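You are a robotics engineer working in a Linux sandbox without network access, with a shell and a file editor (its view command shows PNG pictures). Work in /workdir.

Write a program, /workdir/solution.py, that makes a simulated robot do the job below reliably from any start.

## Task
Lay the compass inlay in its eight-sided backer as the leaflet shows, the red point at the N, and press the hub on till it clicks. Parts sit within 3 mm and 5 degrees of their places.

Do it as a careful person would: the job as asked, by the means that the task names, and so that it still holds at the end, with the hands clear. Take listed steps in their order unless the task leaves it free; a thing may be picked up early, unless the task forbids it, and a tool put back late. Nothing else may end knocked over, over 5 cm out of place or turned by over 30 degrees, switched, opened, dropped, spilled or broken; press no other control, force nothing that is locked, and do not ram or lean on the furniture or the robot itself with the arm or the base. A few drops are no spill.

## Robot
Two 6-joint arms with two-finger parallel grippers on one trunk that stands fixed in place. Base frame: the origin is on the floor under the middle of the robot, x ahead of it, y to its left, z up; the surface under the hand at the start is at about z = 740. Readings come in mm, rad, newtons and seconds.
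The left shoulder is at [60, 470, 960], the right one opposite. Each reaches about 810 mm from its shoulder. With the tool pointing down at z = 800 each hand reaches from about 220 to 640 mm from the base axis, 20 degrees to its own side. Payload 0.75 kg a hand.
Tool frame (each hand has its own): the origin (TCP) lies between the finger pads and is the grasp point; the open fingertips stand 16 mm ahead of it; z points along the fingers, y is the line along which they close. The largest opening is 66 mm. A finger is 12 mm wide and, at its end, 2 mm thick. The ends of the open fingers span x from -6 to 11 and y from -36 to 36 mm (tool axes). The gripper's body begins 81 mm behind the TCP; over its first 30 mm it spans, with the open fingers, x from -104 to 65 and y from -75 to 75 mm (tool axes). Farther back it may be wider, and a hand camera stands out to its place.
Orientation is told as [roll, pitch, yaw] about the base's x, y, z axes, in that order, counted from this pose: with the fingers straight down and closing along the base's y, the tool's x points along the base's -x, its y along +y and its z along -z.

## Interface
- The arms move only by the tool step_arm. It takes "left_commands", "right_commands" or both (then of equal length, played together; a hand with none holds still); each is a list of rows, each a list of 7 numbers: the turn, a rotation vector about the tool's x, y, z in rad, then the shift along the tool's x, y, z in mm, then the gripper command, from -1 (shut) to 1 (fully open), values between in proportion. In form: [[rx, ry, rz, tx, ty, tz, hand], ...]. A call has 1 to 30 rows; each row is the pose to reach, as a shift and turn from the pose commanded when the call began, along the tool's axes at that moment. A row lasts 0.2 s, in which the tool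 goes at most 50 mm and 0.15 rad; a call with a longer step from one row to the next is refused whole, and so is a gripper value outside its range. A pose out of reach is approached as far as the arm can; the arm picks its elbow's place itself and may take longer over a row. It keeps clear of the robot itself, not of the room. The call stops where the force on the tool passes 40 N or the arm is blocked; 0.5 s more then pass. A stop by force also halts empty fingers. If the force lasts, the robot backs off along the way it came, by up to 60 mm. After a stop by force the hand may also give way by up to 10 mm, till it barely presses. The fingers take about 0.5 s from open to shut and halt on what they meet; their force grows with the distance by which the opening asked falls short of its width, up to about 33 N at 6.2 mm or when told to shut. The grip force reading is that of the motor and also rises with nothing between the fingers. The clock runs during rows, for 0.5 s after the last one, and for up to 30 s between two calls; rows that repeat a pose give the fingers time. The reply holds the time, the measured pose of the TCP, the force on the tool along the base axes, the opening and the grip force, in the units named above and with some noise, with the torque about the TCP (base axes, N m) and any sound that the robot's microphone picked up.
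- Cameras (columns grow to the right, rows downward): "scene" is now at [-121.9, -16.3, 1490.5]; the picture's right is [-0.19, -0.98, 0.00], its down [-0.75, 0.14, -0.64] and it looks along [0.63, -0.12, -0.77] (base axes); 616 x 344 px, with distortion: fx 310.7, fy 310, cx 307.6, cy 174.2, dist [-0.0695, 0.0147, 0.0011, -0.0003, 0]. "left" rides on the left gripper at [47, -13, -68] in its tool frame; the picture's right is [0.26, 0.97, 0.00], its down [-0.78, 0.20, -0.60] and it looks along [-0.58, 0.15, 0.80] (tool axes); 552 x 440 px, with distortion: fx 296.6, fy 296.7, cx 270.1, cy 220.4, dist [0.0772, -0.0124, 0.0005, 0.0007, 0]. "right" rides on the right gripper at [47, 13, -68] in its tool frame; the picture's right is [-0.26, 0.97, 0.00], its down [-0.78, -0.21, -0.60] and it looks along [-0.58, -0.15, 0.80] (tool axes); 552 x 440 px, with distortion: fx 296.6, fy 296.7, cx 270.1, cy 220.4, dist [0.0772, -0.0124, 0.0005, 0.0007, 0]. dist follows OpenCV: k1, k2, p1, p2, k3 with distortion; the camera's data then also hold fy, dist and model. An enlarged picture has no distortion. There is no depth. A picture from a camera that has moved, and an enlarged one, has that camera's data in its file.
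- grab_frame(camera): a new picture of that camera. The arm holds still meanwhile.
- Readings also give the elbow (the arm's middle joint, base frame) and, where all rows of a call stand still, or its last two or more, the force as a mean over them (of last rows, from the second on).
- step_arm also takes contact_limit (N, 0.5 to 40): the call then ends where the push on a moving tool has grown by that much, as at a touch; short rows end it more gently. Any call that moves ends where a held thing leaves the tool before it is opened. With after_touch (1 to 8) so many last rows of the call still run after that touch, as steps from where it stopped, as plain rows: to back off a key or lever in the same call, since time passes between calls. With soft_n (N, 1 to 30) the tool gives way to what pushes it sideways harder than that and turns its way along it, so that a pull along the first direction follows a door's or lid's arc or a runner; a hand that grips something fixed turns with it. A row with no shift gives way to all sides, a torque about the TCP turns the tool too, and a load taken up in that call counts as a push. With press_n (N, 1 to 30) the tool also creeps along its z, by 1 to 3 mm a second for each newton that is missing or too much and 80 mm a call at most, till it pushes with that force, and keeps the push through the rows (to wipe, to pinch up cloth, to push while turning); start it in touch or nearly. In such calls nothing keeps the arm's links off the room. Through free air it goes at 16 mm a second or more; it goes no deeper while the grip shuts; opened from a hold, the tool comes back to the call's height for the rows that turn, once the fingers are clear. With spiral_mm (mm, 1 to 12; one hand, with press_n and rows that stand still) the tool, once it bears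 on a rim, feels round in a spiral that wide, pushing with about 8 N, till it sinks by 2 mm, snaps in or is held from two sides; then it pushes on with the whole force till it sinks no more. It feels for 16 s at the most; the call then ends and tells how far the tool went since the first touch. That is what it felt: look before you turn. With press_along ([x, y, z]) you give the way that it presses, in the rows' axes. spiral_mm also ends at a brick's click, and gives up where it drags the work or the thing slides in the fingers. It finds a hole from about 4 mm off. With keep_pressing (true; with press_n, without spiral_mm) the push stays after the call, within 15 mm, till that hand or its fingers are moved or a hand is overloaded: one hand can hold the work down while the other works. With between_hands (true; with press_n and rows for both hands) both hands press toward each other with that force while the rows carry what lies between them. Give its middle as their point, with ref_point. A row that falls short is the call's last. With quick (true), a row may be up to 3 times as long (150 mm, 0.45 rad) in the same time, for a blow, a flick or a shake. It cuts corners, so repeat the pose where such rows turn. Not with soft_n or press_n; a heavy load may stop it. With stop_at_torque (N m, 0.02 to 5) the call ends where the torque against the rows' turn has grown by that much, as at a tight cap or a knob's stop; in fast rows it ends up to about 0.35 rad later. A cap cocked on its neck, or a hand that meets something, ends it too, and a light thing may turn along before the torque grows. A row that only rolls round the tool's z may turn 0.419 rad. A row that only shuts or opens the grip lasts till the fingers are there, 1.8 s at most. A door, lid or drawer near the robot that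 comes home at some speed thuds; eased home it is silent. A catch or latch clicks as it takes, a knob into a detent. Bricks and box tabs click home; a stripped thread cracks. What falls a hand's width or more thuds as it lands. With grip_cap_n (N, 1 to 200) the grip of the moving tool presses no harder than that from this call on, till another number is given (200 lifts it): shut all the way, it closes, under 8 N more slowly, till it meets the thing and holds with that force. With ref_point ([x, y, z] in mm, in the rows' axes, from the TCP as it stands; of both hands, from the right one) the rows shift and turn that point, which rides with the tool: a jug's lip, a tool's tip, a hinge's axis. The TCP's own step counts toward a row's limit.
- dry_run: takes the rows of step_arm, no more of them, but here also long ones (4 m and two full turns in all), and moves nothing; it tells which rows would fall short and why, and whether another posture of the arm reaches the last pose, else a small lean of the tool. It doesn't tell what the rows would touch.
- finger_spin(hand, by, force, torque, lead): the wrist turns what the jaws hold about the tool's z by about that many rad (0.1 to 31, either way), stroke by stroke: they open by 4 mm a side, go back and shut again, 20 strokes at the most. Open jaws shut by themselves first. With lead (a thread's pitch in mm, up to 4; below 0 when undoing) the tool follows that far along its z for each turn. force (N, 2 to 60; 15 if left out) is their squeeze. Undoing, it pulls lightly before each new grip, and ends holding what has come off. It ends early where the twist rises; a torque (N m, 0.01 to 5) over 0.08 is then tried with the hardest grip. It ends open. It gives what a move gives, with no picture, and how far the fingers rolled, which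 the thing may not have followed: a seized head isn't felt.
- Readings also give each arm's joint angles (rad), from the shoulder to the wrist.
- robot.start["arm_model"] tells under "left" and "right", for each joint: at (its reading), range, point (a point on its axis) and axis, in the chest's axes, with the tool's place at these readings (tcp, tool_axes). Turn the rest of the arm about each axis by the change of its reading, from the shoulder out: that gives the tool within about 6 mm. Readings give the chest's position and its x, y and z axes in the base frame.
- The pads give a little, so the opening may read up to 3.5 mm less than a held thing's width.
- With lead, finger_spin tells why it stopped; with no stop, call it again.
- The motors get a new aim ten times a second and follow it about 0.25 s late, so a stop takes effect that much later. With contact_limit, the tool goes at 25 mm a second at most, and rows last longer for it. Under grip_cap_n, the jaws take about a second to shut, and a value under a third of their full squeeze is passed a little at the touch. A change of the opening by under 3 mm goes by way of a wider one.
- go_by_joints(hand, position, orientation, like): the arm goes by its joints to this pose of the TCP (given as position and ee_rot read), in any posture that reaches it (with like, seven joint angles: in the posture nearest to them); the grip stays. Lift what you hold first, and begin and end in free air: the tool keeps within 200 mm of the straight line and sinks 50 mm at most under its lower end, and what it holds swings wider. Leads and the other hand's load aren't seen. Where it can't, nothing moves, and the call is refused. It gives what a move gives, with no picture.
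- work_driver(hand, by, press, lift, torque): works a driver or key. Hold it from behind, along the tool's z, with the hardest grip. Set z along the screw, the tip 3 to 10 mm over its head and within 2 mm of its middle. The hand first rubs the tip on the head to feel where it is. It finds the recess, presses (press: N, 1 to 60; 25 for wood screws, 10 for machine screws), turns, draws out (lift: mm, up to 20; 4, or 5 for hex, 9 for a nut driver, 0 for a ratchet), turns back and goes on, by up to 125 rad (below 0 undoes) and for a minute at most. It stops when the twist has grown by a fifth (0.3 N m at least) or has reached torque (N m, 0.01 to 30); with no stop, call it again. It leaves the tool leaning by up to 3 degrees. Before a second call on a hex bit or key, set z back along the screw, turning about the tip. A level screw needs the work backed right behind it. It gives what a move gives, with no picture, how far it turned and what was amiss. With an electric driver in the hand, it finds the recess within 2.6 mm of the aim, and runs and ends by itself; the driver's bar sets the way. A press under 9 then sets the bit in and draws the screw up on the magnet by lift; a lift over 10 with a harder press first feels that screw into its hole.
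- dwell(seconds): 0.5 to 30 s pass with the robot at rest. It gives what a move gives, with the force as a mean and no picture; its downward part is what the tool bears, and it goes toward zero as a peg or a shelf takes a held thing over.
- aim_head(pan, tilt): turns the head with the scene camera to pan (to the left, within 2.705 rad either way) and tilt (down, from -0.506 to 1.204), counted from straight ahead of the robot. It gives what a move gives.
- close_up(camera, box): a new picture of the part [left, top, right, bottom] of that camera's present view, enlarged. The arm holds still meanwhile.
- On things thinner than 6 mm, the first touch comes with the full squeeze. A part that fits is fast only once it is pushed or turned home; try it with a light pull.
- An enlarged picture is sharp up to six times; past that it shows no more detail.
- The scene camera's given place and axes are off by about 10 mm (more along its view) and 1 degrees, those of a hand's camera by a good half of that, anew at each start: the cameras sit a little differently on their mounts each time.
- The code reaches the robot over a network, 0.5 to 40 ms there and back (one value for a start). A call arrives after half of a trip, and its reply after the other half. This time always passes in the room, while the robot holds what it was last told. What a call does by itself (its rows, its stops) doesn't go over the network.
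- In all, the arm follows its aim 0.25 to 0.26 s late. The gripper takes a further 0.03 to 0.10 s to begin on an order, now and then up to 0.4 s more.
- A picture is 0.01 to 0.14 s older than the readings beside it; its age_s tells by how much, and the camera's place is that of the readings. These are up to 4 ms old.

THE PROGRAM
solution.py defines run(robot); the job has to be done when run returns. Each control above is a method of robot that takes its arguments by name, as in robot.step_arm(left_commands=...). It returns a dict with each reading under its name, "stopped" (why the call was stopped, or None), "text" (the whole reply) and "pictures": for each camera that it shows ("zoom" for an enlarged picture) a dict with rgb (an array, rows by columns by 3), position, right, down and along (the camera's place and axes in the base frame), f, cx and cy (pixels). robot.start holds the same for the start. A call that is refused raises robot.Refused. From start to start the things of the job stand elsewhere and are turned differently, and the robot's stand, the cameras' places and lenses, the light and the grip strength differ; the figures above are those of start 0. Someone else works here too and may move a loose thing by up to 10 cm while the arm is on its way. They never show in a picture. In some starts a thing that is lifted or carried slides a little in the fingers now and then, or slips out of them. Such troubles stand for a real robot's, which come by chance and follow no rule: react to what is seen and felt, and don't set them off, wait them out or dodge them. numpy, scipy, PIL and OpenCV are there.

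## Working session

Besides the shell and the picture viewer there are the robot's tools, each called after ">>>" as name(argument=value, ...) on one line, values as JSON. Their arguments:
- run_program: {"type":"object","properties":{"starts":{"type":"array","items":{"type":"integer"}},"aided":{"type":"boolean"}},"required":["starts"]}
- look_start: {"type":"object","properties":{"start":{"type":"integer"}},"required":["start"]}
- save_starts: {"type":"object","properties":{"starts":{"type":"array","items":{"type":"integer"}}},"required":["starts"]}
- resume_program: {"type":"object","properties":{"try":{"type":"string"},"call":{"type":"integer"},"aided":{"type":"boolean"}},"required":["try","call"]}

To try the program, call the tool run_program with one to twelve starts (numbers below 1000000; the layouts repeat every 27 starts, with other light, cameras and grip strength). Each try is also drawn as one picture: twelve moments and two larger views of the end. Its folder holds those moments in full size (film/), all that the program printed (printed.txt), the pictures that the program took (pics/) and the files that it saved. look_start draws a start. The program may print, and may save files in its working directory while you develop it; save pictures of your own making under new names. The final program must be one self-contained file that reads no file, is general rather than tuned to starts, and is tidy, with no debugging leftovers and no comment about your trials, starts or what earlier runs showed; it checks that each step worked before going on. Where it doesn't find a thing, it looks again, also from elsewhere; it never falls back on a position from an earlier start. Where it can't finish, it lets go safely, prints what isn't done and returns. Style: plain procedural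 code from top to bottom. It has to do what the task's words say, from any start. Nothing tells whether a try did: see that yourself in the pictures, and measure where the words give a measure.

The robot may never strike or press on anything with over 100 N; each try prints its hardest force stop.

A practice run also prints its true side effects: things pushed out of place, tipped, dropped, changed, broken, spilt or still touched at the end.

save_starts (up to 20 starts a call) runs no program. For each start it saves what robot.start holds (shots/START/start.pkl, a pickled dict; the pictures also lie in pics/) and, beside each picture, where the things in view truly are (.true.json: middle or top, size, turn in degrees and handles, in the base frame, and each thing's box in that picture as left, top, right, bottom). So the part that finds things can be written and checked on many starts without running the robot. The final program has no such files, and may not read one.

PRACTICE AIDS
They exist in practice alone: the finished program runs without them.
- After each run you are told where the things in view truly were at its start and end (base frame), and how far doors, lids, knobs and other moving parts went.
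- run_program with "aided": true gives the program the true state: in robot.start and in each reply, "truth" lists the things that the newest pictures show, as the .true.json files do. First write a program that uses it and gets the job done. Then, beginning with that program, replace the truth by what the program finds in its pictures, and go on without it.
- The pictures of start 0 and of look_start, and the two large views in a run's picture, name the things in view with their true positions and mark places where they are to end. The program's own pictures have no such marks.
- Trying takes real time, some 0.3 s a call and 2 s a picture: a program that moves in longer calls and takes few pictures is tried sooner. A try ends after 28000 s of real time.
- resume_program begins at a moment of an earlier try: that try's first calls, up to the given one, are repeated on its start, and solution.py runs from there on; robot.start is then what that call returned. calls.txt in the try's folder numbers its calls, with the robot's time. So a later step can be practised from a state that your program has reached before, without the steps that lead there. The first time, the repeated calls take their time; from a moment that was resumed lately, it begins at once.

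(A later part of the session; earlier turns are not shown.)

```bash
cd /workdir; cat src/d_survey.py src/e_hand.py
```

```text
# ---------------------------------------------------------------- the survey of the table
AREA = ((150.0, 860.0), (-660.0, 660.0))     # x and y that the head camera looks over


def overhead(position, scale):
    """An empty view from this place straight down onto the area, with scale mm to a pixel."""
    (near, far), (right, left) = AREA
    focal, size = (position[2] - TABLE) / scale, (int((far - near) / scale), int((left - right) / scale))
    lens = np.array([[focal, 0, (left - position[1]) / scale], [0, focal, (far - position[0]) / scale], [0, 0, 1]])
    return {"image": np.zeros(size + (3,), np.float32), "lens": lens, "blind": np.ones(size, bool),
            "camera": level(*position, np.pi / 2) @ DOWN}


def mosaic(views, scale):
    """Views from one place, put together as one that looks straight down."""
    whole = overhead(views[0]["camera"][:3, 3], scale)
    for view in views:
        mapping = whole["lens"] @ whole["camera"][:3, :3].T @ view["camera"][:3, :3] @ inv(view["lens"])
        inner = np.pad(np.uint8(~view["blind"][2:-2, 2:-2]), 2)
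        covered = cv2.warpPerspective(inner, mapping, whole["blind"].shape[::-1], flags=cv2.INTER_NEAREST) > 0
        whole["image"][covered] = cv2.warpPerspective(view["image"], mapping, covered.shape[::-1], flags=cv2.INTER_CUBIC)[covered]
        whole["blind"] &= ~covered
    return whole


def cropped(view, middle, radius):
    """The part of a view about a point."""
    low = np.clip(np.round(project(view, middle) - radius), 0, np.array(view["blind"].shape[::-1]) - 2 * radius).astype(int)
    part = np.s_[low[1]:low[1] + 2 * radius, low[0]:low[0] + 2 * radius]
    return dict(view, image=view["image"][part], blind=view["blind"][part], lens=view["lens"] - np.outer([*low, 0], [0, 0, 1]))


def ground(view, at, z):
    """The point at this height that shows at a pixel."""
    ray = view["camera"][:3, :3] @ inv(view["lens"]) @ (*at, 1)
    return view["camera"][:3, 3] + ray * (z - view["camera"][2, 3]) / ray[2]


def greenish(image):
    """Where a picture with evened colours shows the table, in light or in shade."""
    red, green, blue = cv2.split(cv2.GaussianBlur(image, (0, 0), 1))
    return (green - np.maximum(red, blue) > 0.06 * green) & (green > 50) & (green < 200)


def even_colours(view):
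    """Take the light and the camera's cast out of an overhead view, by the table's colour."""
    image, size = view["image"], (len(view["blind"]) // 5,) * 2
    some = image[~view["blind"]][::7]
    greenness = some[:, 1] / (some[:, 0] + 1)
    image *= GREEN / np.median(some[greenness >= np.median(greenness)], axis=0)
    for _ in range(2):
        table = cv2.erode(np.float32(greenish(image)), np.ones((5, 5)))[..., None]
        colour, share = (cv2.blur(cv2.blur(source, size), size) for source in (image * table, table))
        image *= GREEN * (share[..., None] + 0.01) / (colour + 0.01 * GREEN)
    return view


def contrast(image):
    """Colours as they stand out from the table's, with shade counting for little."""
    root = np.sqrt(np.maximum(image, 0)) - np.sqrt(GREEN)
    return np.float32(root - 0.6 * root.mean(-1, keepdims=True))


def oddness(view, things):
    """For each pixel, by how much it differs from what these things would show."""
    labels, colours, _ = paint(view, things)
    return ((contrast(view["image"]) - cv2.GaussianBlur(contrast(colours)[labels], (0, 0), 0.8)) ** 2).sum(2) * ~view["blind"]


def best_match(view, odd, parts, middle, roam, turns):
    """Shift and turn things about a point, to where they explain most of what is odd in the view: (gain, motion)."""
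    radius = 92 if parts[0]["kind"] == "backer" else 42
    window, patch = cropped(view, middle, radius + roam), cropped(view, middle, radius)
    seen = contrast(window["image"]) * ~window["blind"][..., None]
    seen = np.dstack([2 * seen, cropped(dict(view, image=odd), middle, radius + roam)["image"] - (seen ** 2).sum(2)])
    best = (-np.inf, np.eye(4))
    for angle in np.linspace(0, 2 * np.pi, turns, endpoint=False):
        motion = level(*middle, angle) @ shifted(*-middle)
        labels, colours, _ = paint(patch, [dict(part, pose=motion @ part["pose"]) for part in parts])
        model = cv2.GaussianBlur(np.dstack([contrast(colours)[labels], np.float32(labels > 0)]), (0, 0), 0.8)
        gains = cv2.matchTemplate(seen, model, cv2.TM_CCORR) - (model[..., :3] ** 2).sum()
        if gains.max() > best[0]:
            corner = np.array(np.unravel_index(gains.argmax(), gains.shape)[::-1])
            best = (gains.max(), shifted(*(ground(window, project(patch, middle) + corner, middle[2]) - middle)) @ motion)
    return best


def settle(view, things, members, spread):
    """Fit things that move as one to a view."""
    group = new_group(members, shifted(*corners_of(members[0]).mean(0)), spread)
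    search(view, things, group, 400)
    refine(view, things, [group], (4, 3, 2))


def hand_to_camera(view, group):
    """Put a group back, and move the camera so that it sees the same."""
    back = inv(motion_of(group, group["moved"]))
    view["camera"] = back @ view["camera"]
    move_things(group["members"], back)


def true_up(view, things, reaches):
    """Correct an overhead view's tilt and height by the known sizes of things that lie flat."""
    whole = new_group(things, shifted(500, 0, TABLE), (0.02, 0.02, 0, 0, 0, 15))
    refine(view, things, [whole] + [new_group([thing], shifted(*thing["pose"][:3, 3]), (0, 0, 0.05, 30, 30, 0)) for thing in things], reaches)
    hand_to_camera(view, whole)


def find_backer(view, rough, assembly):
    """Move the backer, with what sits in it, to where it is in the view."""
    warm = np.uint8(~greenish(rough["image"]) & (rough["image"][..., 0] > 1.25 * rough["image"][..., 2]))
    depth = cv2.distanceTransform(np.pad(cv2.morphologyEx(warm, cv2.MORPH_CLOSE, np.ones((7, 7))), 1), cv2.DIST_L2, 5)[1:-1, 1:-1]
    middle = ground(rough, np.unravel_index(depth.argmax(), depth.shape)[::-1], TABLE + PLATE)
    move_things(assembly, shifted(*(middle - assembly[0]["pose"][:3, 3])[:2], 0))
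    move_things(assembly, best_match(rough, oddness(rough, []), assembly, middle, 25, 72)[1])
    settle(view, assembly, assembly, (0, 0, 0.04, 5, 5, 0))


def cells(points):
    """The rows and columns of points in the maps of the table, which have a cell for each mm."""
    index = np.clip(np.round(np.asarray(points)[:, :2] - [AREA[0][0], AREA[1][0]]), 0, np.ptp(AREA, axis=1) - 1).astype(int)
    return index[:, 0], index[:, 1]


def empty_map():
    return np.zeros(np.ptp(AREA, axis=1).astype(int), np.float32)


def cover(grid, points, value):
    """Fill what lies between these points in a map."""
    return cv2.fillConvexPoly(grid, cv2.convexHull(np.int32(np.c_[cells(points)][:, ::-1])), float(value))


def height_map(things, margin=0.5):
    """How high these things stand over the table, each grown by a margin."""
    heights = empty_map()
    for corners in sorted((corners_of(thing) for thing in things), key=lambda points: points[:, 2].max()):
        cover(heights, np.vstack([corners + step for step in raised(polygon(margin), 0)]), corners[:, 2].max() - TABLE)
    return heights


def come_to_rest(view, heights, piece):
    """Slide a piece along the view's line of sight, to where it lies on what is under it."""
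    points = carry(piece["pose"], edge_points(piece["kind"]))
    ray = view["camera"][:3, 3] - points.mean(0)
    for rise in TABLE - points[:, 2].min() + np.arange(0, 45):
        moved = points + rise * ray / ray[2]
        if np.mean(moved[:, 2] - TABLE < heights[cells(moved)] - 4) < 0.01:
            break
    piece["pose"] = shifted(*(rise * ray / ray[2])) @ piece["pose"]
    if tilt_of(base_of(piece)) < 0.09 and moved[:, 2].min() < TABLE + 0.5:
        piece["pose"] = flattened(piece)


def identify(view, rough, things, at, kinds, tumbled):
    """The piece of one of these kinds that shows about a pixel of the rough view, or None. Unless tumbled, it lies upright."""
    heights = cv2.erode(height_map(things), np.ones((5, 5)))
    support = heights[cells([ground(rough, at, TABLE + PLATE + HEIGHT)])][0] * tumbled
    middle, odd, guesses = ground(rough, at, TABLE + support + HEIGHT / 2), oddness(rough, things), []
    for kind in kinds:
        for stance in stances(kind)[:None if tumbled else 1]:
            start = new_thing(kind, shifted(*middle[:2], TABLE + support) @ stance)
            gain, motion = best_match(rough, odd, [start], middle, 24, 1 if kind == "hub" and stance[2, 2] > 0.9 else 36)
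            guesses.append((gain, new_thing(kind, motion @ start["pose"])))
    guesses = sorted(guesses, key=lambda guess: -guess[0])[:6]
    pieces = [piece for gain, piece in guesses if gain > max(300, 0.6 * guesses[0][0])]
    pieces += [new_thing(piece["kind"], piece["pose"] @ level(0, 0, 0, np.pi)) for piece in pieces if piece["kind"] in BORDERS and stance_of(piece) == 0]
    near, fits = cropped(view, middle, 130), []
    for piece in pieces:
        settle(near, things + [piece], [piece], (0, 0, 0.06, 3, 3, 0))
        for tipped in range(1 + tumbled):
            if tipped:
                piece = dict(piece)
                settle(near, things + [piece], [piece], (0.2, 0.2, 0.1, 4, 4, 0))
            if tumbled:
                come_to_rest(view, heights, piece)
            share, count = agreement(near, things + [piece], [piece])
            if share > (0.7 if tumbled else 0.8) and count > 25:
                fits.append((oddness(near, things + [piece]).sum() + 1500 * (1 - share) + 200 * tipped, piece))
    best = min(fits, key=lambda fit: fit[0], default=(np.inf, None))
    return best[1] if best[0] < oddness(near, things).sum() else None


def shown(view, things, margin):
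    """Where in a view the things show, and so many pixels around them."""
    return cv2.dilate(np.uint8(paint(view, things)[0] > 0), np.ones((2 * margin + 1,) * 2)) > 0


def missing_from(things):
    kinds = [kind for kind, _, _ in PLACES]
    for thing in things[1:]:
        kinds.remove(thing["kind"])
    return kinds


def find_pieces(view, rough, things, tumbled):
    """Add to things those of the missing pieces that account for what else stands out in the view."""
    table = cv2.morphologyEx(np.uint8(greenish(rough["image"])), cv2.MORPH_OPEN, np.ones((3, 3)))
    surface = cv2.morphologyEx(table, cv2.MORPH_OPEN, np.ones((15, 15))) | shown(rough, things[:1], 0)
    untried = cv2.fillConvexPoly(np.zeros_like(table), cv2.convexHull(cv2.findNonZero(surface)), 1) & ~rough["blind"]
    alone = cv2.blur(np.float32(table | shown(rough, things, 3)), (41, 41))
    for _ in range(12 if tumbled else 60):
        odd = cv2.blur(oddness(rough, things), (3, 3)) > 2 if tumbled else False
        depth = cv2.distanceTransform(np.uint8(untried & np.where(shown(rough, things, 2), odd, 1 - table)), cv2.DIST_L2, 3)
        promise = np.minimum(depth, 8) * (depth > 3.2) * alone ** 2
        wanted = missing_from(things)
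        if promise.max() < 0.5 or not wanted:
            break
        at = np.unravel_index(promise.argmax(), depth.shape)[::-1]
        piece = identify(view, rough, things, at, sorted(set(wanted) | (set() if tumbled else twins(wanted))), tumbled)
        cv2.circle(untried, tuple(map(int, at)), 12, 0, -1)
        if piece is not None and piece["kind"] in wanted:
            things.append(piece)


def twins(kinds):
    """The kinds that differ from these by their colour alone."""
    return {other for kind in kinds if kind in PIECES for other in PIECES if PIECES[other][0] == PIECES[kind][0]}


# ---------------------------------------------------------------- the hand cameras
def true_mount(picture, tool, width):
    """Where the camera truly sits on the tool, from how the fingers show in its picture."""
    fits = []
    for _ in range(4):
        view, fingers = new_view(picture), [dict(new_thing("fingers", np.eye(4), width), lowest=-10)]
        view["camera"] = inv(tool) @ view["camera"]
        group = new_group(fingers, view["camera"], (0.007, 0.007, 0.007, 4, 4, 8))
        search(view, fingers, group)
        refine(view, fingers, [group], (5, 4, 3, 2, 2))
        hand_to_camera(view, group)
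        fits.append((agreement(view, fingers, fingers, 1.5)[0], view["camera"]))
    return max(fits, key=lambda fit: fit[0])[1]


def finger_shadow(lens, size, mount, width):
    """Where the fingers hide the picture."""
    mask = np.zeros(size, np.uint8)
    for rings in finger_rings(width, 62, 0):
        fill(mask, [cv2.convexHull(np.float32(pixels(lens, carry(inv(mount), rings.reshape(-1, 3)))))[:, 0]], 1)
    return cv2.dilate(mask, np.ones((9, 9))) > 0


def new_arm(world, side):
    robot = world["robot"]
    arm = {"world": world, "robot": robot, "side": side, "opening": 66.0, "heard": "", "held": None, "grip": None, "parked": False,
           "errors": np.zeros((7, 6)), "covariance": np.diag(LINK_ERRORS.ravel() ** 2), "sightings": [], "offset": np.eye(4)}
    take_readings(arm, robot.start)
    arm["aim"], arm["mount"] = arm["joints"], None
    return arm


def assembly_of(world):
    return [thing for thing in world["things"] if thing["kind"] == "backer" or thing["place"] is not None]


def loose_in(world):
    return [thing for thing in world["things"] if thing["kind"] != "backer" and thing["place"] is None]


def group_of(members, doubt, flat=False):
    """A piece, or the backer with what sits in it, whose pose may be off by about so much."""
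    first = members[0]
    turn, tipping = doubt / (150 if first["kind"] == "backer" else 40), not (flat or lies_flat(first))
    return new_group(members, shifted(*corners_of(first).mean(0)), (turn * tipping, turn * tipping, turn, doubt, doubt, doubt * tipping))


def fit_again(view, things, members, doubt, flat=False):
    """Seek things that aren't where they were thought to be. They stay as they were if they aren't found."""
    before = [thing["pose"] for thing in members]
    for _ in range(2):
        group = group_of(members, doubt, flat)
        search(view, things, group)
        refine(view, things, [group])
        if agreement(view, things, members)[0] > FITS:
            return True
        for thing, old in zip(members, before):
            thing["pose"] = old
    return False


def fit_held(view, arm, things):
    """Measure how the held piece sits in the fingers: it may have slid along the pads, or tipped between them."""
    tool, spin, fits = view["camera"] @ inv(arm["mount"]), arm["held"]["kind"] != "hub", []
    # The hub's side mirrors what is round it, and in the hand's shadow a piece's side may be as bright as its top.
    piece = dict(arm["held"], pose=tool @ arm["grip"], lowest=-1 if spin else HUB_SIDE - 1, plain=spin)
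    spreads = ((0.005, 0.007, 0.007 * spin, 4, 0.4, 0.5), (0.008, 0.04, 0.015 * spin, 6, 0.5, 2), (0.015, 0.2, 0.04 * spin, 8, 0.8, 4),
               (0.02, 0.5, 0.08 * spin, 14, 1, 8), (0.25, 0.1, 0.25 * spin, 3, 3, 3))
    usual = max(agreement(view, things + [piece], [piece])[1], 60)
    for rank, slide in [(0, slide) for slide in (0, 3, -3, 6, -6, 9, -9)] + [(rank, None) for rank in range(len(spreads))]:
        piece["pose"] = tool @ shifted(slide or 0, 0, 0) @ arm["grip"]
        group = new_group([piece], tool @ shifted(*FINGERTIP), spreads[rank])
        if slide is None:
            search(view, things + [piece], group)
        refine(view, things + [piece], [group])
        share, count = agreement(view, things + [piece], [piece], 1.0)
        fits.append((share * min(1, count / usual) - 0.04 * rank, piece["pose"]))
        if slide is None and max(fit[0] for fit in fits) > 0.88:
            break
    score, found = max(fits, key=lambda fit: fit[0])
    note("held", [fit[0] for fit in fits])
    if score > FITS - 0.15:
        arm["grip"] = inv(tool) @ found
    arm["held"]["pose"] = tool @ arm["grip"]
    return score > FITS - 0.15


def look(world, arm):
    """Take a picture with the hand camera, and correct by it the arm, what it holds and the things in view."""
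    view = new_view(world["robot"].grab_frame(camera=arm["side"])["pictures"][arm["side"]])
    arm["offset"] = np.eye(4)
    expected, slopes = error_slopes(arm, arm["joints"])
    view["camera"] = expected @ arm["mount"]
    view["blind"] |= finger_shadow(view["lens"], view["blind"].shape, arm["mount"], arm["width"])
    things = [thing for thing in world["things"] if thing is not arm["held"]]
    if arm["held"]:
        view["holds"] = fit_held(view, arm, things)
        view["clear"], view["blind"] = view["blind"], view["blind"] | shown(view, [arm["held"]], 5)
    prior = 2 * slopes @ arm["covariance"] @ slopes.T + np.diag([0.005] * 3 + [0.8] * 3) ** 2
    whole = new_group(things, shifted(*expected[:3, 3]), prior)
    groups = [group_of(members, members[0]["doubt"]) for members in [[thing] for thing in loose_in(world) if thing is not arm["held"]] + [assembly_of(world)]]
    search(view, things, whole)
    groups = [group for group in groups if in_view(view, group["members"][0])]
    spread = refine(view, things, [whole] + groups, (8, 6, 4, 3, 2, 2))[:6, :6]
    hand_to_camera(view, whole)
    view["found"], good = [], 0
    for members in (group["members"] for group in groups):
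        share, count = agreement(view, things, members)
        if count > 25 and (share > FITS or fit_again(view, things, members, 8)):
            view["found"].append(members[0])
            members[0]["doubt"], good = 1.0, good + count * (share > FITS)
        elif count > 80:
            world["stale"] = True
    if good > 100:
        add_sighting(arm, expected, view["camera"] @ inv(arm["mount"]), prior, spread)
    arm["offset"] = view["camera"] @ inv(arm["mount"]) @ inv(tool_of(arm))
    return view


def add_sighting(arm, expected, found, prior, spread):
    """Keep what a picture told of the tool's pose beyond what was expected of it."""
    information = inv(spread) - inv(prior)
    evidence = inv(spread) @ np.r_[twist(found @ inv(expected))[:3], (found - expected)[:3, 3]]
    blur = inv(np.eye(6) + information @ np.diag([0.003] * 3 + [0.5] * 3) ** 2)
    arm["sightings"].append((arm["joints"], expected, blur @ information, blur @ evidence))
    learn_errors(arm)


def sees(view, thing):
    return any(thing is other for other in view["found"])
```

```bash
cd /workdir; cat src/a_geometry.py
```

```text
"""Lay the compass inlay in its backer and press the hub on.

Lengths are in mm and angles in rad. A pose is a 4 x 4 matrix. The map frame is the base
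frame as the head camera sees it; each arm learns where it truly is in that frame from the
pictures of its hand camera.
"""
import functools
import itertools

import cv2
import numpy as np
from numpy.linalg import inv, norm
from scipy.spatial.transform import Rotation

# ---------------------------------------------------------------- the kit
TABLE = 740.0
FLOOR, PLATE = 12.0, 17.0           # the pockets' floor and the plate's top, over the table
HEIGHT = 21.6                       # of the points and the border pieces
CHANNEL, RIM = (117.5, 150.5), 158.0
HUB_RADIUS, HUB_SIDE, HUB_TOP = 18.7, 28.0, 33.0
# Half outlines as (along, across): of pockets from the backer's middle, of pieces from their own.
POCKETS = ([(23.0, 6.9), (47.0, 16.95), (113.5, 1.9)], [(22.85, 6.05), (41.95, 13.45), (90.5, 1.9)])
LONG = [(-45.75, 5.85), (-20.3, 16.5), (45.75, 1.5)]
SHORT = [(-34.1, 5.0), (-13.9, 13.0), (34.1, 1.6)]
BORDER = [(-15.9, 48.35), (15.9, 61.4)]
# Each piece's x points away from the backer's middle: half outline, colours left and right.
PIECES = {"north": (LONG, "white", "red"), "long": (LONG, "white", "dark"), "short": (SHORT, "white", "dark"),
          "brown": (BORDER, "dark", "dark"), "orange": (BORDER, "orange", "orange")}
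# The leaflet's order: kind, eighths of a turn from the N, distance from the middle.
PLACES = ([("north", 0, 67.25)] + [("long", k, 67.25) for k in (2, 4, 6)] + [("short", k, 56.0) for k in (1, 3, 5, 7)]
          + [("brown", k, 134.0) for k in (0, 2, 4, 6)] + [("orange", k, 134.0) for k in (1, 3, 5, 7)] + [("hub", 0, 0.0)])
BORDERS = ("brown", "orange")
GREEN = np.float32([115, 135, 115])  # the table
# Each colour as it looks on a face that is turned up, and on one that is turned to the side.
COLOURS = {"floor": ((220, 180, 125), (110, 85, 50)), "red floor": ((195, 70, 60), (195, 70, 60)),
           "plate": ((190, 145, 80), (75, 50, 20)), "pin": ((130, 85, 15), (130, 85, 15)),
           "white": ((238, 218, 185), (140, 125, 98)), "dark": ((80, 60, 52), (35, 24, 18)),
           "red": ((200, 62, 42), (105, 28, 18)), "orange": ((185, 100, 45), (100, 50, 20)),
           "brass": ((205, 150, 45), (80, 65, 20)), "finger": ((28, 28, 24), (28, 28, 24))}

# ---------------------------------------------------------------- the robot
SIDES = {"left": 1, "right": -1}
SHOULDER = np.array([60.0, 470.0, 960.0])
UPPER_ARM, FOREARM, HAND = np.array([59.55, 0.0, 300.0]), 300.0, 199.7
JOINT_RANGE = np.array([(-3.0, 3.0), (-1.75, 1.18), (0.5, 3.0), (-2.9, 2.9), (0.3, 2.14), (-2.95, 2.95)])
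FINGERTIP = np.array([4.6, 0.0, 16.4])   # midway between the fingers' ends, in the tool frame
DOWN = np.diag([-1.0, 1.0, -1.0, 1.0])   # the tool pointing straight down
# How far each link may sit off its drawing; the first one also takes up the map's offset.
LINK_ERRORS = np.array([(0.015, 0.015, 0.025, 15, 15, 5)] + [(0.015, 0.015, 0.015, 3, 3, 3)] * 3
                       + [(0.035, 0.035, 0.035, 7, 7, 4)] + [(0.015, 0.015, 0.015, 3, 3, 3)] + [(0.02, 0.02, 0.04, 2, 2, 2)])
PARKED = np.array([270.0, 600.0, 1050.0])
STAND, STAND_TOP = 180.0, 84.0           # the robot keeps off its stand: so far ahead, and so high over the table
CLEAR = 52.0                             # a hand and its load travel this high over the table
FITS = 0.65                              # a thing is found where a picture shows this share of its edges
RANDOM = np.random.default_rng(0)


# ---------------------------------------------------------------- poses
def pose(turn=(0, 0, 0), shift=(0, 0, 0)):
    """The pose with this rotation vector and this origin."""
    result = np.eye(4)
    result[:3, :3], result[:3, 3] = cv2.Rodrigues(np.array(turn, float))[0], shift
    return result


def shifted(x, y, z):
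    return np.array([[1, 0, 0, x], [0, 1, 0, y], [0, 0, 1, z], [0, 0, 0, 1]], float)


def level(x, y, z, yaw):
    return pose((0, 0, yaw), (x, y, z))


def twist(matrix):
    """A pose as six numbers: rotation vector and origin."""
    return np.r_[Rotation.from_matrix(matrix[:3, :3]).as_rotvec(), matrix[:3, 3]]


def untwist(numbers):
    return pose(numbers[:3], numbers[3:])


def carry(matrix, points):
    return np.asarray(points, float) @ matrix[:3, :3].T + matrix[:3, 3]


def yaw_of(matrix):
    return np.arctan2(matrix[1, 0] - matrix[0, 1], matrix[0, 0] + matrix[1, 1])


def tilt_of(matrix):
    return np.arccos(np.clip(matrix[2, 2], -1, 1))


def wrap(angle):
    return (angle + np.pi) % (2 * np.pi) - np.pi


def unit(vector):
    return vector / (norm(vector, axis=-1, keepdims=True) + 1e-9)


# ---------------------------------------------------------------- shapes
def raised(outline, z):
    return np.c_[outline, np.full(len(outline), z)]


def mirrored(half):
    """The whole outline, anticlockwise."""
    return np.array([(x, -y) for x, y in half] + half[::-1])


def polygon(apothem, corners=8):
    angles = (np.arange(corners) + 0.5) * 2 * np.pi / corners
    return np.c_[np.cos(angles), np.sin(angles)] * apothem / np.cos(np.pi / corners)


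def band(low, high, colour):
    """The faces between two rings of corners."""
    return [([np.array([low[i - 1], low[i], high[i], high[i - 1]])], colour) for i in range(len(low))]


def walls(outline, bottom, top, colour):
    return band(raised(outline, bottom), raised(outline, top), colour)


def backer_faces():
    """In the order in which they cover each other."""
    star = np.vstack([carry(level(0, 0, 0, k * np.pi / 4), raised(mirrored(POCKETS[k % 2]), 0))[:, :2] for k in range(8)])
    plate, inner, outer, pin = polygon(CHANNEL[0]), polygon(CHANNEL[1])[::-1], polygon(RIM), polygon(5, 16)
    return (walls(outer, 0, FLOOR, "floor")
            + [([raised(outer, FLOOR)], "floor"), ([raised(star[:6], FLOOR)], "red floor")]
            + walls(star[::-1], FLOOR, PLATE, "plate") + walls(plate, FLOOR, PLATE, "plate")
            + walls(inner, FLOOR, PLATE, "dark") + walls(outer, FLOOR, PLATE, "dark")
            + [([raised(plate, PLATE), raised(star[::-1], PLATE)], "plate"),
               ([raised(outer, PLATE), raised(inner, PLATE)], "dark")]
            + walls(pin, FLOOR, 20, "pin") + [([raised(pin, 20)], "pin")])


def piece_faces(kind, bottom):
    if kind == "hub":
        ring = polygon(HUB_RADIUS, 20)
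        return (walls(ring, bottom, HUB_SIDE, "brass") + [([raised(ring[::-1], bottom)], "brass")]
                + band(raised(ring, HUB_SIDE), raised(ring / 20, HUB_TOP), "brass") + [([raised(ring / 20, HUB_TOP)], "brass")])
    half, left, right = PIECES[kind]
    outlines = [(mirrored(half), left)]
    if left != right:
        side = np.array([(half[0][0], 0), (half[-1][0], 0)] + half[::-1])
        outlines = [(side, left), (side[::-1] * (1, -1), right)]
    faces = []
    for outline, colour in outlines:
        faces += [face for face in walls(outline, bottom, HEIGHT, colour) if face[0][0][:, 1].any()]
        faces += [([raised(outline, HEIGHT)], colour), ([raised(outline[::-1], bottom)], colour)]
    return faces


def finger_rings(width, *lengths):
    """For each finger, its four corners at each of these distances behind its end."""
    end = np.array([(-0.5, -0.1, 16.4), (9.8, -0.1, 16.4), (9.5, 1.6, 16.4), (-0.5, 1.6, 16.4)])
    slope = np.array([(-11.4, 3.1, -31.4), (9.4, 3.1, -31.4), (5.9, 14.4, -31.4), (-11.4, 14.4, -31.4)]) / 31.4
    rings = np.array([end + slope * length for length in lengths]) + (0, width / 2, 0)
    return rings, rings[:, ::-1] * (1, -1, 1)


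@functools.lru_cache(maxsize=64)
def shape(kind, detail=0):
    """Faces and edges of a thing. detail: how deep a piece is sunk, or how far the fingers are open."""
    if kind == "fingers":
        faces = [face for rings in finger_rings(detail, 60, 0) for face in band(*rings, "finger")]
    else:
        faces = backer_faces() if kind == "backer" else piece_faces(kind, detail)
    loops = [(index, loop) for index, (face, _) in enumerate(faces) for loop in face]
    return {"faces": faces, "colours": np.array([COLOURS[colour] for _, colour in faces], np.float32),
            "normals": unit(np.array([np.cross(face[0], np.roll(face[0], -1, 0)).sum(0) for face, _ in faces])),
            "anchors": np.array([face[0][0] for face, _ in faces]),
            "starts": np.vstack([loop for _, loop in loops]), "ends": np.vstack([np.roll(loop, -1, 0) for _, loop in loops]),
            "owners": np.concatenate([[index] * len(loop) for index, loop in loops])}


@functools.lru_cache(maxsize=None)
def edge_points(kind):
    """Points close together along all edges of a piece."""
    form = shape(kind)
    return np.vstack([np.linspace(start, end, 2 + int(norm(end - start) / 3)) for start, end in zip(form["starts"], form["ends"])])


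@functools.lru_cache(maxsize=None)
def stances(kind):
    """The poses in which a piece can lie on a floor, upright first: along x, and otherwise so that it tips towards +y."""
    if kind in BORDERS:
        axes = [((1, 0, 0), (0, 0, 1)), ((0, 0, -1), (1, 0, 0)), ((0, 0, -1), (-1, 0, 0))]
    else:
        flank = (0, 1) if kind == "hub" else (0.23, 0.97)
        axes = [((0, 1, 0), (0, 0, 1)), ((0, 0, -1), (-flank[0], flank[1], 0)), ((0, 0, -1), (-flank[0], -flank[1], 0)), ((0, -1, 0), (0, 0, -1))]
    middle, result = ({"north": -8, "long": -8, "short": -3}.get(kind, 0), 0, HEIGHT / 2), []
    for across, up in unit(np.array(axes, float)):
        turn = pose(Rotation.from_matrix([np.cross(across, up), across, up]).as_rotvec())
        result.append(shifted(*-carry(turn, middle)[:2], -carry(turn, edge_points(kind))[:, 2].min()) @ turn)
    return result


def stance_of(piece):
    """The number of the stance that is nearest to how the piece lies."""
    return int(np.argmax([stance[2, :3] @ piece["pose"][2, :3] for stance in stances(piece["kind"])]))


def base_of(piece):
    """The frame, level if the piece lies flat, in which it has its stance."""
    return piece["pose"] @ inv(stances(piece["kind"])[stance_of(piece)])


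def flattened(piece):
    """The piece's pose, laid flat on the table."""
    base = base_of(piece)
    return level(*base[:2, 3], TABLE, yaw_of(base)) @ inv(base) @ piece["pose"]


def lies_flat(thing):
    return thing["kind"] == "backer" or abs(flattened(thing) - thing["pose"]).max() < 0.01


def new_thing(kind, where, detail=0):
    """place: its index in PLACES once it is seated. doubt: by how much its pose may be off. hidden: from the head camera."""
    return {"kind": kind, "pose": where, "detail": detail, "place": None, "doubt": 1.0, "hidden": False}


def shape_of(thing):
    return shape(thing["kind"], thing["detail"])


def corners_of(thing):
    return carry(thing["pose"], shape_of(thing)["starts"])


def move_things(things, motion):
    for thing in things:
        thing["pose"] = motion @ thing["pose"]
```

```bash
cd /workdir; cat dev/tail.py; ls runs/032_start9/dbg | tail -30; ls runs/032_start9/ck | tail; cat dev/main_push.py
```

```text
# ======================================================== development harness
import os, sys, pickle, time, traceback
sys.path.insert(0,'/workdir/dev')
np.set_printoptions(suppress=True,precision=1,linewidth=200)
_log=open('log.txt','w',buffering=1)
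def say(*a): print('[%d]'%_n[0],*a,file=_log)
_n=[0];_t0=time.time()
class Proxy:
    def __init__(s,r): s.r=r;s.start=r.start;s.Refused=r.Refused
    def __getattr__(s,k):
        f=getattr(s.r,k)
        def g(**kw):
            o=f(**kw);_n[0]+=1
            if 'text' in o:
                x=[l for l in o['text'].split('\n') if ': [' not in l and not l.startswith(('stops so far','stopped in','t:','left_','right_','pictures'))]
                if o.get('stopped') or (x and k in('step_arm','go_by_joints')): say('REPLY',k,o.get('stopped'),x)
                _last[0]=o if 'left_wrist_force' in o else _last[0]
            return o
        return g
_last=[None]
def _draw(view,things):
    im=np.clip(view['image'],0,255).astype(np.uint8)[:,:,::-1].copy()
    sm,_=edge_samples(view,things,things)
    if len(sm['at']):
        off,ok=find_edges(view,sm,3)
        for x,o in zip(sm['at'],ok&(abs(off)<2)): cv2.circle(im,tuple(np.round(x).astype(int)),1,(0,255,0) if o else (255,0,255),-1)
    return im
def _wrap(name,pre=None,post=None):
    f=globals()[name]
    def g(*a,**k):
        if pre: pre(*a,**k)
        r=f(*a,**k)
        if post: post(r,*a,**k)
        return r
    globals()[name]=g
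def _p(M): return np.r_[M[:3,3]-(0,0,TABLE),np.degrees(yaw_of(M))].round().astype(int)
def _d(M): t=twist(M);return np.r_[np.degrees(t[:3]),t[3:]]
def _look(v,world,arm):
    os.makedirs('dbg',exist_ok=True);cv2.imwrite('dbg/%04d.jpg'%_n[0],_draw(dict(v,blind=v.get('clear',v['blind'])),world['things']))
    T=tool_of(arm);T0=inv(arm['offset'])@T
    say('  look',arm['side'][0],'found',len(v['found']),'stale' if world['stale'] else '','off',np.degrees(twist(arm['offset'])[:3]),(T-T0)[:3,3],*(['held',v['holds'],'w',arm['width'],'chg',_d(inv(_g[0])@arm['grip'])] if arm['held'] else []))
_g=[None]
_wrap('look',lambda w,a:_g.__setitem__(0,a['grip']),_look)
def _mt(world,rough): os.makedirs('dbg',exist_ok=True);cv2.imwrite('dbg/%04d_s.jpg'%_n[0],_draw(rough,world['things']))
_wrap('map_table',_mt)
_wrap('survey',None,lambda r,w:say('survey',len(w['things']),'backer',_p(w['things'][0]['pose']),'missing',missing_from(w['things']),'strays',[(p['kind'],stance_of(p),_p(base_of(p)),round(np.degrees(tilt_of(base_of(p))))) for p in loose_in(w) if stance_of(p) or not lies_flat(p)],'%.0fs'%(time.time()-_t0)))
_wrap('pick_up',lambda w,a,p,g,o:say('pick',a['side'][0],p['kind'],_p(p['pose']),'lean',np.degrees(np.arcsin((p['pose']@g['tool'])[2,:2])),'at',carry(g['tool'],FINGERTIP),'open',o),lambda r,w,a,p,g,o:say('  w',a['width'],'of %.1f'%g['width']))
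_wrap('draw_backer',lambda w,g:say('slide',g),lambda r,w,g:say('  slid',_p(w['things'][0]['pose'])))
def note(tag,*a):
    if tag in('over','in'):
        arm,world,place=a;say('  '+tag,_d(inv(seat_of(world,place))@tool_of(arm)@arm['grip']),'F',_last[0]['left_wrist_force'])
    elif tag=='force': say('  F',_last[0]['left_wrist_force'],_last[0]['right_wrist_force'])
    elif tag.startswith('TROUBLE'): say('!!',tag)
    else: say('  '+tag,*[np.round(np.array(x,float),2) for x in a])
def _strip(world): return {**world,'robot':None,'arms':{k:{**a,'robot':None,'world':None} for k,a in world['arms'].items()}}
def checkpoint(world,name):
    say('== checkpoint',name,'%.0fs'%(time.time()-_t0));os.makedirs('ck',exist_ok=True);pickle.dump((_n[0],_strip(world)),open('ck/%s.pkl'%name,'wb'))
def restore(robot,path):
    _n[0],world=pickle.load(open(path,'rb'));world['robot']=robot
    for a in world['arms'].values(): a['robot']=robot;a['world']=world
    return world

_wrap('seek',None,lambda r,w:say('seek',missing_from(w['things'])))
_wrap('tip_over',lambda a,p:say('tip over'))
_wrap('lay',None,lambda r,w,p:checkpoint(w,str(p+1)))
_run=run
def run(robot):
    try: _run(Proxy(robot))
    except Exception: say(traceback.format_exc());print(traceback.format_exc()[-300:])
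    say('END %.0fs'%(time.time()-_t0))
0549_s.jpg
0552.jpg
0558.jpg
0565.jpg
0576_s.jpg
0579.jpg
0602_s.jpg
0605.jpg
0608.jpg
0612.jpg
0628_s.jpg
0632.jpg
0645_s.jpg
0649.jpg
0662_s.jpg
0666.jpg
0679_s.jpg
0683.jpg
0696_s.jpg
0700.jpg
0713_s.jpg
0717.jpg
0730_s.jpg
0734.jpg
0747_s.jpg
0751.jpg
0764_s.jpg
0768.jpg
0781_s.jpg
0785.jpg
16.pkl
17.pkl
2.pkl
3.pkl
4.pkl
5.pkl
6.pkl
7.pkl
8.pkl
9.pkl
def upgrade(world):
    world['last seen']={};world['way']=empty_map()>0;world.setdefault('pushes',0)
    for t in world['things']: t.setdefault('hidden',False)
def run(robot):
    robot=Proxy(robot);world=restore(robot,'/workdir/runs/022_start11/ck/17.pkl');upgrade(world)
    arm,backer=world['arms']['left'],world['things'][0]
    take_readings(arm,robot.start);say('text',robot.start['text'][:60])
    survey(world);say('home',world['home'])
    while next_step(world): pass
```

View /workdir/runs/032_start9/dbg/0602_s.jpg

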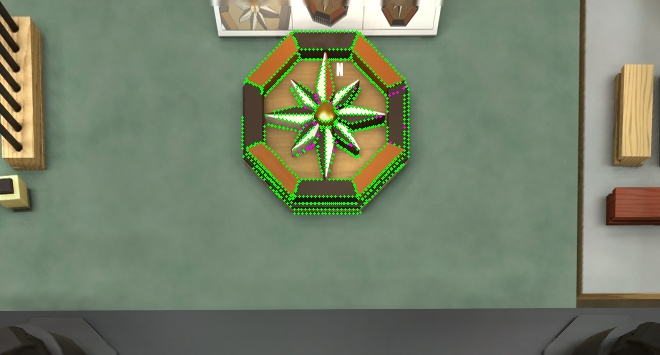

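```bash
cd /workdir; grep -n "" runs/032_start9/log.txt | sed -n '/checkpoint 17/,+32p' | cut -c1-220; cat dev/t_survey.py | head -40; cat dev/mont.py
```

```text
338:[565] == checkpoint 17 1198s
339:[576] survey 18 backer [403 202   0  -1] missing [] strays [] 1206s
340:[579]   look l found 1  off [0.1 0.1 0. ] [-0.1  0.3  0.3]
341:[581]   F [-10.6, 10.4, 6.7] [0.7, 0.5, -1.0]
342:[582]   F [-12.8, 14.1, 5.2] [-0.2, 0.2, 0.7]
343:[583]   F [-10.2, 10.6, 4.4] [0.2, -0.1, -0.2]
344:[584]   F [-10.9, 11.7, 4.1] [0.4, -0.4, -0.7]
345:[585]   F [-10.5, 9.8, -1.9] [0.3, 0.6, 0.3]
346:[586]   F [-12.3, 13.3, 6.2] [-0.2, -0.8, -0.6]
347:[587]   F [-9.6, 10.3, -1.0] [0.9, 0.0, 0.2]
348:[588]   F [-10.7, 12.7, 3.1] [1.0, 0.7, 0.2]
349:[589]   F [-11.7, 12.2, 3.5] [-0.2, 0.1, 0.1]
350:[589]   pushed [-175.3  200.9   -0.8] [ 167.4 -199.5    0. ]
351:[602] survey 17 backer [582  10   0   0] missing ['brown'] strays [] 1282s
352:[602]   route 8.0 20.0 [  0.1  96.4  59.2 115.8 186.9 196.6 174.7   0. ]
353:[605]   look r found 1  off [ 0.4 -0.3 -0. ] [-0.2 -0.5 -0.3]
354:[605] seek []
355:[605] pick r brown [ 581 -124   16  -90] lean [0. 0.] at [ -0.  -18.    9.6] open 54.0
356:[608]   look r found 2  off [ 0.3  0.5 -0. ] [-0.1 -0.  -0.6]
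357:[609]   miss [-0.1  0.6 -1.4]
358:[611]   w 31.0 of 31.8
359:[612]   held [0.9 0.9 0.9 0.8 0.7 0.7 0.7 0.9]
360:[612]   look r found 1  off [-0.  -0.3 -0. ] [-0.  -0.4  0.4] held True w 31.0 chg [-0.5  0.1 -0.3  0.6 -0.2 -1.1]
361:[612]   put [ 502. -196.] -90.0 0.0
362:[628] survey 18 backer [582   9   0   0] missing [] strays [] 1333s
363:[628] slide [406. 208.]
364:[628]   route 2.0 20.0 [22.5  0. ]
365:[632]   look l found 1  off [-0.   0.5  0.2] [-0.1  0.2  0.9]
366:[632] !! TROUBLE a move is out of the left arm's reach
367:[645] survey 18 backer [582   9   0   0] missing [] strays [] 1354s
368:[645] slide [406. 208.]
369:[645]   route 2.0 20.0 [25.7  0. ]
370:[649]   look l found 1  off [-0.1  0.5  0.2] [-0.  -0.   0.8]
import sys,pickle,json,time;sys.path.insert(0,'/workdir/dev')
from lib import *
import lib
from mont import mont
np.set_printoptions(suppress=True,precision=1,linewidth=200)
ims=[]
for s in map(int,sys.argv[1:]):
    log,rec,st=pickle.load(open(f'/workdir/runs/012_start{s}/log.pkl','rb'))
    views=[new_view(l['pic']) for l in log if l['cam']=='scene']
    class R:
        start=pickle.load(open(f'/workdir/shots/{s}/start.pkl','rb'))
        def aim_head(s,**k):pass
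    w={"robot": R(), "things": [new_thing("backer", shifted(0, 0, TABLE))], "way": empty_map() > 0,"head": None, "stale": True, "troubles": 0, "lost": 0}
    w['arms']={side:dict(new_arm(w,side),parked=True) for side in SIDES}
    lib.head_views=lambda r:views
    t0=time.time();survey(w);t1=time.time()
    out=[]
    for p in loose_in(w):
        ways=[any_grasp(w,a,p) for a in w['arms'].values() if np.hypot(*(p["pose"][:3, 3] - SHOULDER * (1, SIDES[a["side"]], 1))[:2]) < 820]
        ways=[x for x in ways if x]
        if not ways: out.append((p['kind'],p['pose'][:2,3].round().tolist(),None))
        else:
            x=min(ways,key=lambda x:x[0])
            if x[0]>22: out.append((p['kind'],p['pose'][:2,3].round().tolist(),round(x[0]),np.degrees(np.arcsin((p['pose']@x[1]['tool'])[2,:2])).round().tolist(),round(hand_room(w,p['pose']@x[1]['tool']))))
    print(s,len(w['things']),'%.1fs %.1fs'%(t1-t0,time.time()-t1),[p['kind'] for p in loose_in(w) if stance_of(p) or not lies_flat(p)],choose_station(w),out)
    im=np.clip(even_colours(mosaic(views,2.))['image'],0,255).astype(np.uint8)[:,:,::-1].copy()
    im[abs(w['room']['image'])<2.5]=(0,0,255);ims.append(im)
    w['robot']=None
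    for a in w['arms'].values():a['robot']=None
    pickle.dump(w,open(f'/workdir/runs/012_start{s}/world.pkl','wb'))
mont(ims,2,'/workdir/pics/a.png',0.9)
import sys,cv2,numpy as np,glob
def mont(ims,cols,out,scale=1,labels=None):
    H=max(i.shape[0] for i in ims);W=max(i.shape[1] for i in ims)
    rows=-(-len(ims)//cols)
    M=np.zeros((rows*H,cols*W,3),np.uint8)
    for k,i in enumerate(ims):
        y,x=k//cols*H,k%cols*W
        M[y:y+i.shape[0],x:x+i.shape[1]]=i
        if labels: cv2.putText(M,str(labels[k]),(x+3,y+14),0,0.5,(0,255,255),1)
    if scale!=1: M=cv2.resize(M,None,fx=scale,fy=scale,interpolation=cv2.INTER_CUBIC if scale>1 else cv2.INTER_AREA)
    cv2.imwrite(out,M)
if __name__=='__main__':
    cols=int(sys.argv[1]);scale=float(sys.argv[2]);fs=sys.argv[3:]
    mont([cv2.imread(f) for f in fs],cols,'/workdir/pics/a.png',scale,[f.split('/')[-1] for f in fs])
def pic_of(run,call):
    import glob,os
    allp=sorted(glob.glob(f'/workdir/runs/{run}/pics/*.png'),key=lambda f:int(os.path.basename(f).split('_')[0]))[3:]
    cs=[int(l.split()[0]) for l in open(f'/workdir/runs/{run}/calls.txt') if l[0].isdigit() and l.split()[3] in('grab_frame','close_up')]
    return allp[cs.index(call)]
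```

```bash
cd /workdir; cat src/b_vision.py
```

```text
# ---------------------------------------------------------------- seeing
def new_view(picture):
    """A picture without distortion, with its lens and its camera's pose."""
    image, blind = picture["rgb"].astype(np.float32), np.zeros(picture["rgb"].shape[:2], np.uint8)
    lens = np.array([[picture["f"], 0, picture["cx"]], [0, picture.get("fy", picture["f"]), picture["cy"]], [0, 0, 1]])
    if np.any(picture.get("dist", 0)):
        maps = cv2.initUndistortRectifyMap(lens, np.array(picture["dist"], float), None, lens, image.shape[1::-1], cv2.CV_32FC1)
        image = cv2.remap(image, *maps, cv2.INTER_CUBIC, borderMode=cv2.BORDER_REPLICATE)
        blind = cv2.dilate(cv2.remap(blind, *maps, cv2.INTER_NEAREST, borderValue=1), np.ones((5, 5)))
    axes = np.c_[picture["right"], picture["down"], picture["along"]]
    return {"image": cv2.GaussianBlur(image, (0, 0), 0.6), "lens": lens, "blind": blind > 0,
            "camera": pose(Rotation.from_matrix(axes).as_rotvec(), picture["position"])}


def pixels(lens, points):
    """Where points, given in the camera's frame, show in its picture."""
    return points[..., :2] / np.maximum(points[..., 2:], 1e-3) * lens.diagonal()[:2] + lens[:2, 2]


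def project(view, points):
    return pixels(view["lens"], carry(inv(view["camera"]), points))


def in_view(view, thing):
    seen = carry(inv(view["camera"]), corners_of(thing))
    at = pixels(view["lens"], seen[seen[:, 2] > 3])
    return len(at) > 0 and (at.max(0) > 0).all() and (at.min(0) < view["blind"].shape[::-1]).all()


def look_up(image, where, method=cv2.INTER_LINEAR):
    return cv2.remap(image, where.astype(np.float32), None, method, borderMode=cv2.BORDER_REPLICATE)


def fill(image, loops, value):
    cv2.fillPoly(image, [np.round(np.clip(loop, -1e5, 1e5) * 16).astype(np.int32) for loop in loops], value, shift=4)


def far_to_near(things, eye):
    """The order in which things cover each other."""
    middles = np.array([corners_of(thing).mean(0) for thing in things]).reshape(-1, 3)
    depths = norm(middles - eye, axis=1) - 2 * middles[:, 2]
    if things and things[0]["kind"] == "backer":
        outward = (middles - middles[0])[:, :2]
        depths[0] = 1e4
        depths[(norm(outward, axis=1) > RIM) & ((outward * (eye - middles)[:, :2]).sum(1) < 0)] += 1e5
    return np.argsort(-depths)


def colours_of(thing):
    """Each face's colour. A "plain" thing is taken to look the same all over, so that only its outline counts."""
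    form = shape_of(thing)
    upward = 0.8 if thing.get("plain") else np.clip(np.round(2 * form["normals"] @ thing["pose"][2, :3]) / 2, 0, 1)[:, None]
    return np.float32(upward * form["colours"][:, 0] + (1 - upward) * form["colours"][:, 1])


def paint(view, things):
    """What the view should show: a face's number for each pixel, the faces' colours, each thing's first number."""
    labels, back = np.zeros(view["blind"].shape, np.int32), inv(view["camera"])
    firsts = np.cumsum([1] + [len(shape_of(thing)["faces"]) for thing in things])
    for index in far_to_near(things, view["camera"][:3, 3]):
        form, seen = shape_of(things[index]), back @ things[index]["pose"]
        if in_view(view, things[index]):
            for face in np.flatnonzero(((inv(seen)[:3, 3] - form["anchors"]) * form["normals"]).sum(1) > 0):
                loops = [np.maximum(carry(seen, loop), (-1e5, -1e5, 3)) for loop in form["faces"][face][0]]
                fill(labels, [pixels(view["lens"], loop) for loop in loops], int(firsts[index] + face))
    return labels, np.vstack([GREEN] + [colours_of(thing) for thing in things]), firsts


def edge_samples(view, things, chosen, gap=4.0):
    """Points on the visible edges of the chosen things, above their "lowest", with each edge's normal and step in colour."""
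    labels, colours, firsts = paint(view, things)
    size, parts = np.array(labels.shape[::-1]), []
    for index, thing in enumerate(things):
        if not any(thing is other for other in chosen):
            continue
        form, seen = shape_of(thing), inv(view["camera"]) @ thing["pose"]
        starts, ends = carry(seen, form["starts"]), carry(seen, form["ends"])
        ahead = np.minimum(starts[:, 2], ends[:, 2]) > 3
        spans = pixels(view["lens"], ends) - pixels(view["lens"], starts)
        counts = (np.minimum(norm(spans, axis=1), 900) / gap + np.arange(len(spans)) * 0.618 % 1).astype(int) * ahead
        edge = np.repeat(np.arange(len(spans)), counts)
        share = (np.arange(len(edge)) - (np.cumsum(counts) - counts)[edge] + 0.5) / counts[edge]
        local = form["starts"][edge] + share[:, None] * (form["ends"] - form["starts"])[edge]
        parts.append((np.full(len(edge), index), firsts[index] + form["owners"][edge], local,
                      carry(thing["pose"], local), unit(spans[edge, ::-1] * (-1, 1))))
    owner, face, local, point, normal = map(np.concatenate, zip(*parts))
    at = project(view, point)
    probes = np.clip(np.round(at + np.reshape([-3, -1.6, 0, 1.6, 3], (5, 1, 1)) * normal), 0, size - 1).astype(int)
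    found = labels[probes[..., 1], probes[..., 0]]
    deep, inside, _, outside, beyond = colours[found]
    keep = (((at > 6) & (at < size - 7)).all(1) & (found[1] == face) & (deep == inside).all(1) & (outside == beyond).all(1)
            & (norm(outside - inside, axis=1) > 25) & ~view["blind"][probes[2, :, 1], probes[2, :, 0]])
    keep &= local[:, 2] > np.array([thing.get("lowest", -1) for thing in things])[owner]
    samples = {"owner": owner, "local": local, "point": point, "at": at, "normal": normal, "step": outside - inside}
    return {name: values[keep] for name, values in samples.items()}, colours[labels]


def find_edges(view, samples, reach):
    """How far from each sample, along its normal, the picture has such a step in colour, and whether it has one."""
    steps = np.arange(-reach - 1, reach + 1.01, 0.5)
    profile = look_up(view["image"], samples["at"][:, None] + steps[:, None] * samples["normal"][:, None], cv2.INTER_CUBIC)
    slope, steps = np.einsum("nsc,nc->ns", profile[:, 2:] - profile[:, :-2], unit(samples["step"])), steps[1:-1]
    best, rows = np.argmax((slope * np.exp(-0.5 * (steps / reach) ** 2))[:, 1:-1], 1) + 1, np.arange(len(slope))
    for _ in range(2):
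        climb = (slope[rows, best + 1] > slope[rows, best]) * 1 - (slope[rows, best - 1] > slope[rows, best])
        best = np.clip(best + climb, 1, len(steps) - 2)
    before, peak, after = slope[rows, best - 1], slope[rows, best], slope[rows, best + 1]
    real = (peak >= before) & (peak >= after) & (peak > np.maximum(3, 0.06 * norm(samples["step"], axis=1)))
    return steps[best] + real * 0.25 * (before - after) / np.minimum(before - 2 * peak + after, -1e-6), real


def agreement(view, things, chosen, tolerance=2.0):
    """The share of the chosen things' edge samples that the picture bears out, and their number."""
    samples, _ = edge_samples(view, things, chosen, 3)
    if len(samples["at"]) == 0:
        return 0.0, 0
    offsets, real = find_edges(view, samples, tolerance + 1)
    return np.mean(real & (abs(offsets) < tolerance)), len(offsets)


def new_group(members, frame, spread):
    """Things that move as one, about a frame, by about so much in each of the six ways (or with this covariance)."""
    spread = np.asarray(spread, float)
    return {"members": members, "frame": frame.copy(), "moved": np.zeros(6),
            "covariance": np.diag(spread ** 2 + 1e-12) if spread.ndim == 1 else spread}


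def motion_of(group, moved):
    return group["frame"] @ untwist(moved) @ inv(group["frame"])


def search(view, things, group, tries=1500):
    """Move a group to where its edges suit the picture best, by a random search from coarse to fine."""
    samples, expected = edge_samples(view, things, group["members"])
    if len(samples["at"]) < 8:
        return
    picked = RANDOM.permutation(len(samples["at"]))[:200]
    at, normal = samples["at"][picked], samples["normal"][picked]
    points, seen = carry(inv(group["frame"]), samples["point"][picked]), inv(view["camera"]) @ group["frame"]
    root = np.linalg.cholesky(group["covariance"])
    guesses = RANDOM.normal(size=(2 * tries, 6)) * RANDOM.uniform(0.2, 1.5, (2 * tries, 1))
    for width, scatter in ((12, 0.25), (9, 0.18), (7, 0.12), (5, 0.08), (4, 0.05), (3, 0.03), (2.5, 0.0)):
        image, model = (cv2.GaussianBlur(source, (0, 0), width / 2.5) for source in (view["image"], expected))
        step = (look_up(model, at[None] + width * normal) - look_up(model, at[None] - width * normal))[0]
        moves = guesses @ root.T
        turns = seen[:3, :3] @ Rotation.from_rotvec(moves[:, :3]).as_matrix()
        where = pixels(view["lens"], points @ turns.transpose(0, 2, 1) + carry(seen, moves[:, 3:])[:, None])
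        found = look_up(image, where + width * normal) - look_up(image, where - width * normal)
        match = 2 * (found * step).sum(2) / ((found ** 2).sum(2) + (step ** 2).sum(1) + 400)
        hidden = look_up(view["blind"].astype(np.uint8), where, cv2.INTER_NEAREST) > 0
        score = np.where(hidden, 0.1, match).mean(1) - 0.002 * (guesses ** 2).sum(1)
        best = guesses[np.argsort(-score)[:40]]
        parents = best[(RANDOM.random(tries) ** 2 * len(best)).astype(int)]
        blend = (best[RANDOM.integers(len(best), size=tries)] - parents) * RANDOM.normal(0, 0.3, (tries, 1))
        guesses = np.vstack([best, parents + blend + RANDOM.normal(size=(tries, 6)) * RANDOM.uniform(0, scatter, (tries, 1))])
    group["moved"] = root @ best[0]
    move_things(group["members"], motion_of(group, group["moved"]))


def refine(view, things, groups, reaches=(6, 4, 3, 2)):
    """Move groups, each inside those before it, till their edges lie on the picture's. Gives the fit's covariance."""
    prior = np.zeros((6 * len(groups),) * 2)
    for k, group in enumerate(groups):
        prior[6 * k:6 * k + 6, 6 * k:6 * k + 6] = inv(group["covariance"])
    belongs = np.array([[any(thing is member for member in group["members"]) for thing in things] for group in groups])
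    chosen, weights = [thing for thing, used in zip(things, belongs.any(0)) if used], prior

    def motions(index):
        return itertools.accumulate([np.eye(4)] + [motion_of(group, group["moved"]) if belongs[k, index] else np.eye(4)
                                                   for k, group in enumerate(groups)], np.matmul)

    bases = [inv(list(motions(index))[-1]) @ thing["pose"] for index, thing in enumerate(things)]
    for reach in reaches:
        samples, _ = edge_samples(view, things, chosen)
        if len(samples["at"]) < 8:
            break
        offsets, real = find_edges(view, samples, reach)
        owner, normal = samples["owner"], samples["normal"]
        goal = (samples["at"] * normal).sum(1) + offsets
        for softness in (0.6, 0.35, 0.25, 0.25):
            poses = np.array([thing["pose"] for thing in things])[owner]
            points = np.einsum("nij,nj->ni", poses[:, :3, :3], samples["local"]) + poses[:, :3, 3]
            seen = carry(inv(view["camera"]), points)
            miss = (pixels(view["lens"], seen) * normal).sum(1) - goal
            across = normal * view["lens"].diagonal()[:2] / seen[:, 2:]
            slope = np.c_[across, -(across * seen[:, :2]).sum(1) / seen[:, 2]] @ view["camera"][:3, :3].T
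            jacobian = np.hstack([np.c_[np.cross(points - group["frame"][:3, 3] - group["frame"][:3, :3] @ group["moved"][3:], slope)
                                        @ group["frame"][:3, :3], slope @ group["frame"][:3, :3]] * belongs[k, owner][:, None]
                                  for k, group in enumerate(groups)])
            trust = real / (1 + (miss / (softness * reach + 0.3)) ** 2) ** 2
            weights = jacobian.T @ (jacobian * trust[:, None]) + prior
            moved = np.concatenate([group["moved"] for group in groups])
            moved -= np.linalg.solve(weights, jacobian.T @ (trust * miss) + prior @ moved)
            for group, numbers in zip(groups, moved.reshape(-1, 6)):
                group["moved"] = numbers
            for index in np.flatnonzero(belongs.any(0)):
                things[index]["pose"] = list(motions(index))[-1] @ bases[index]
    return inv(weights)
```

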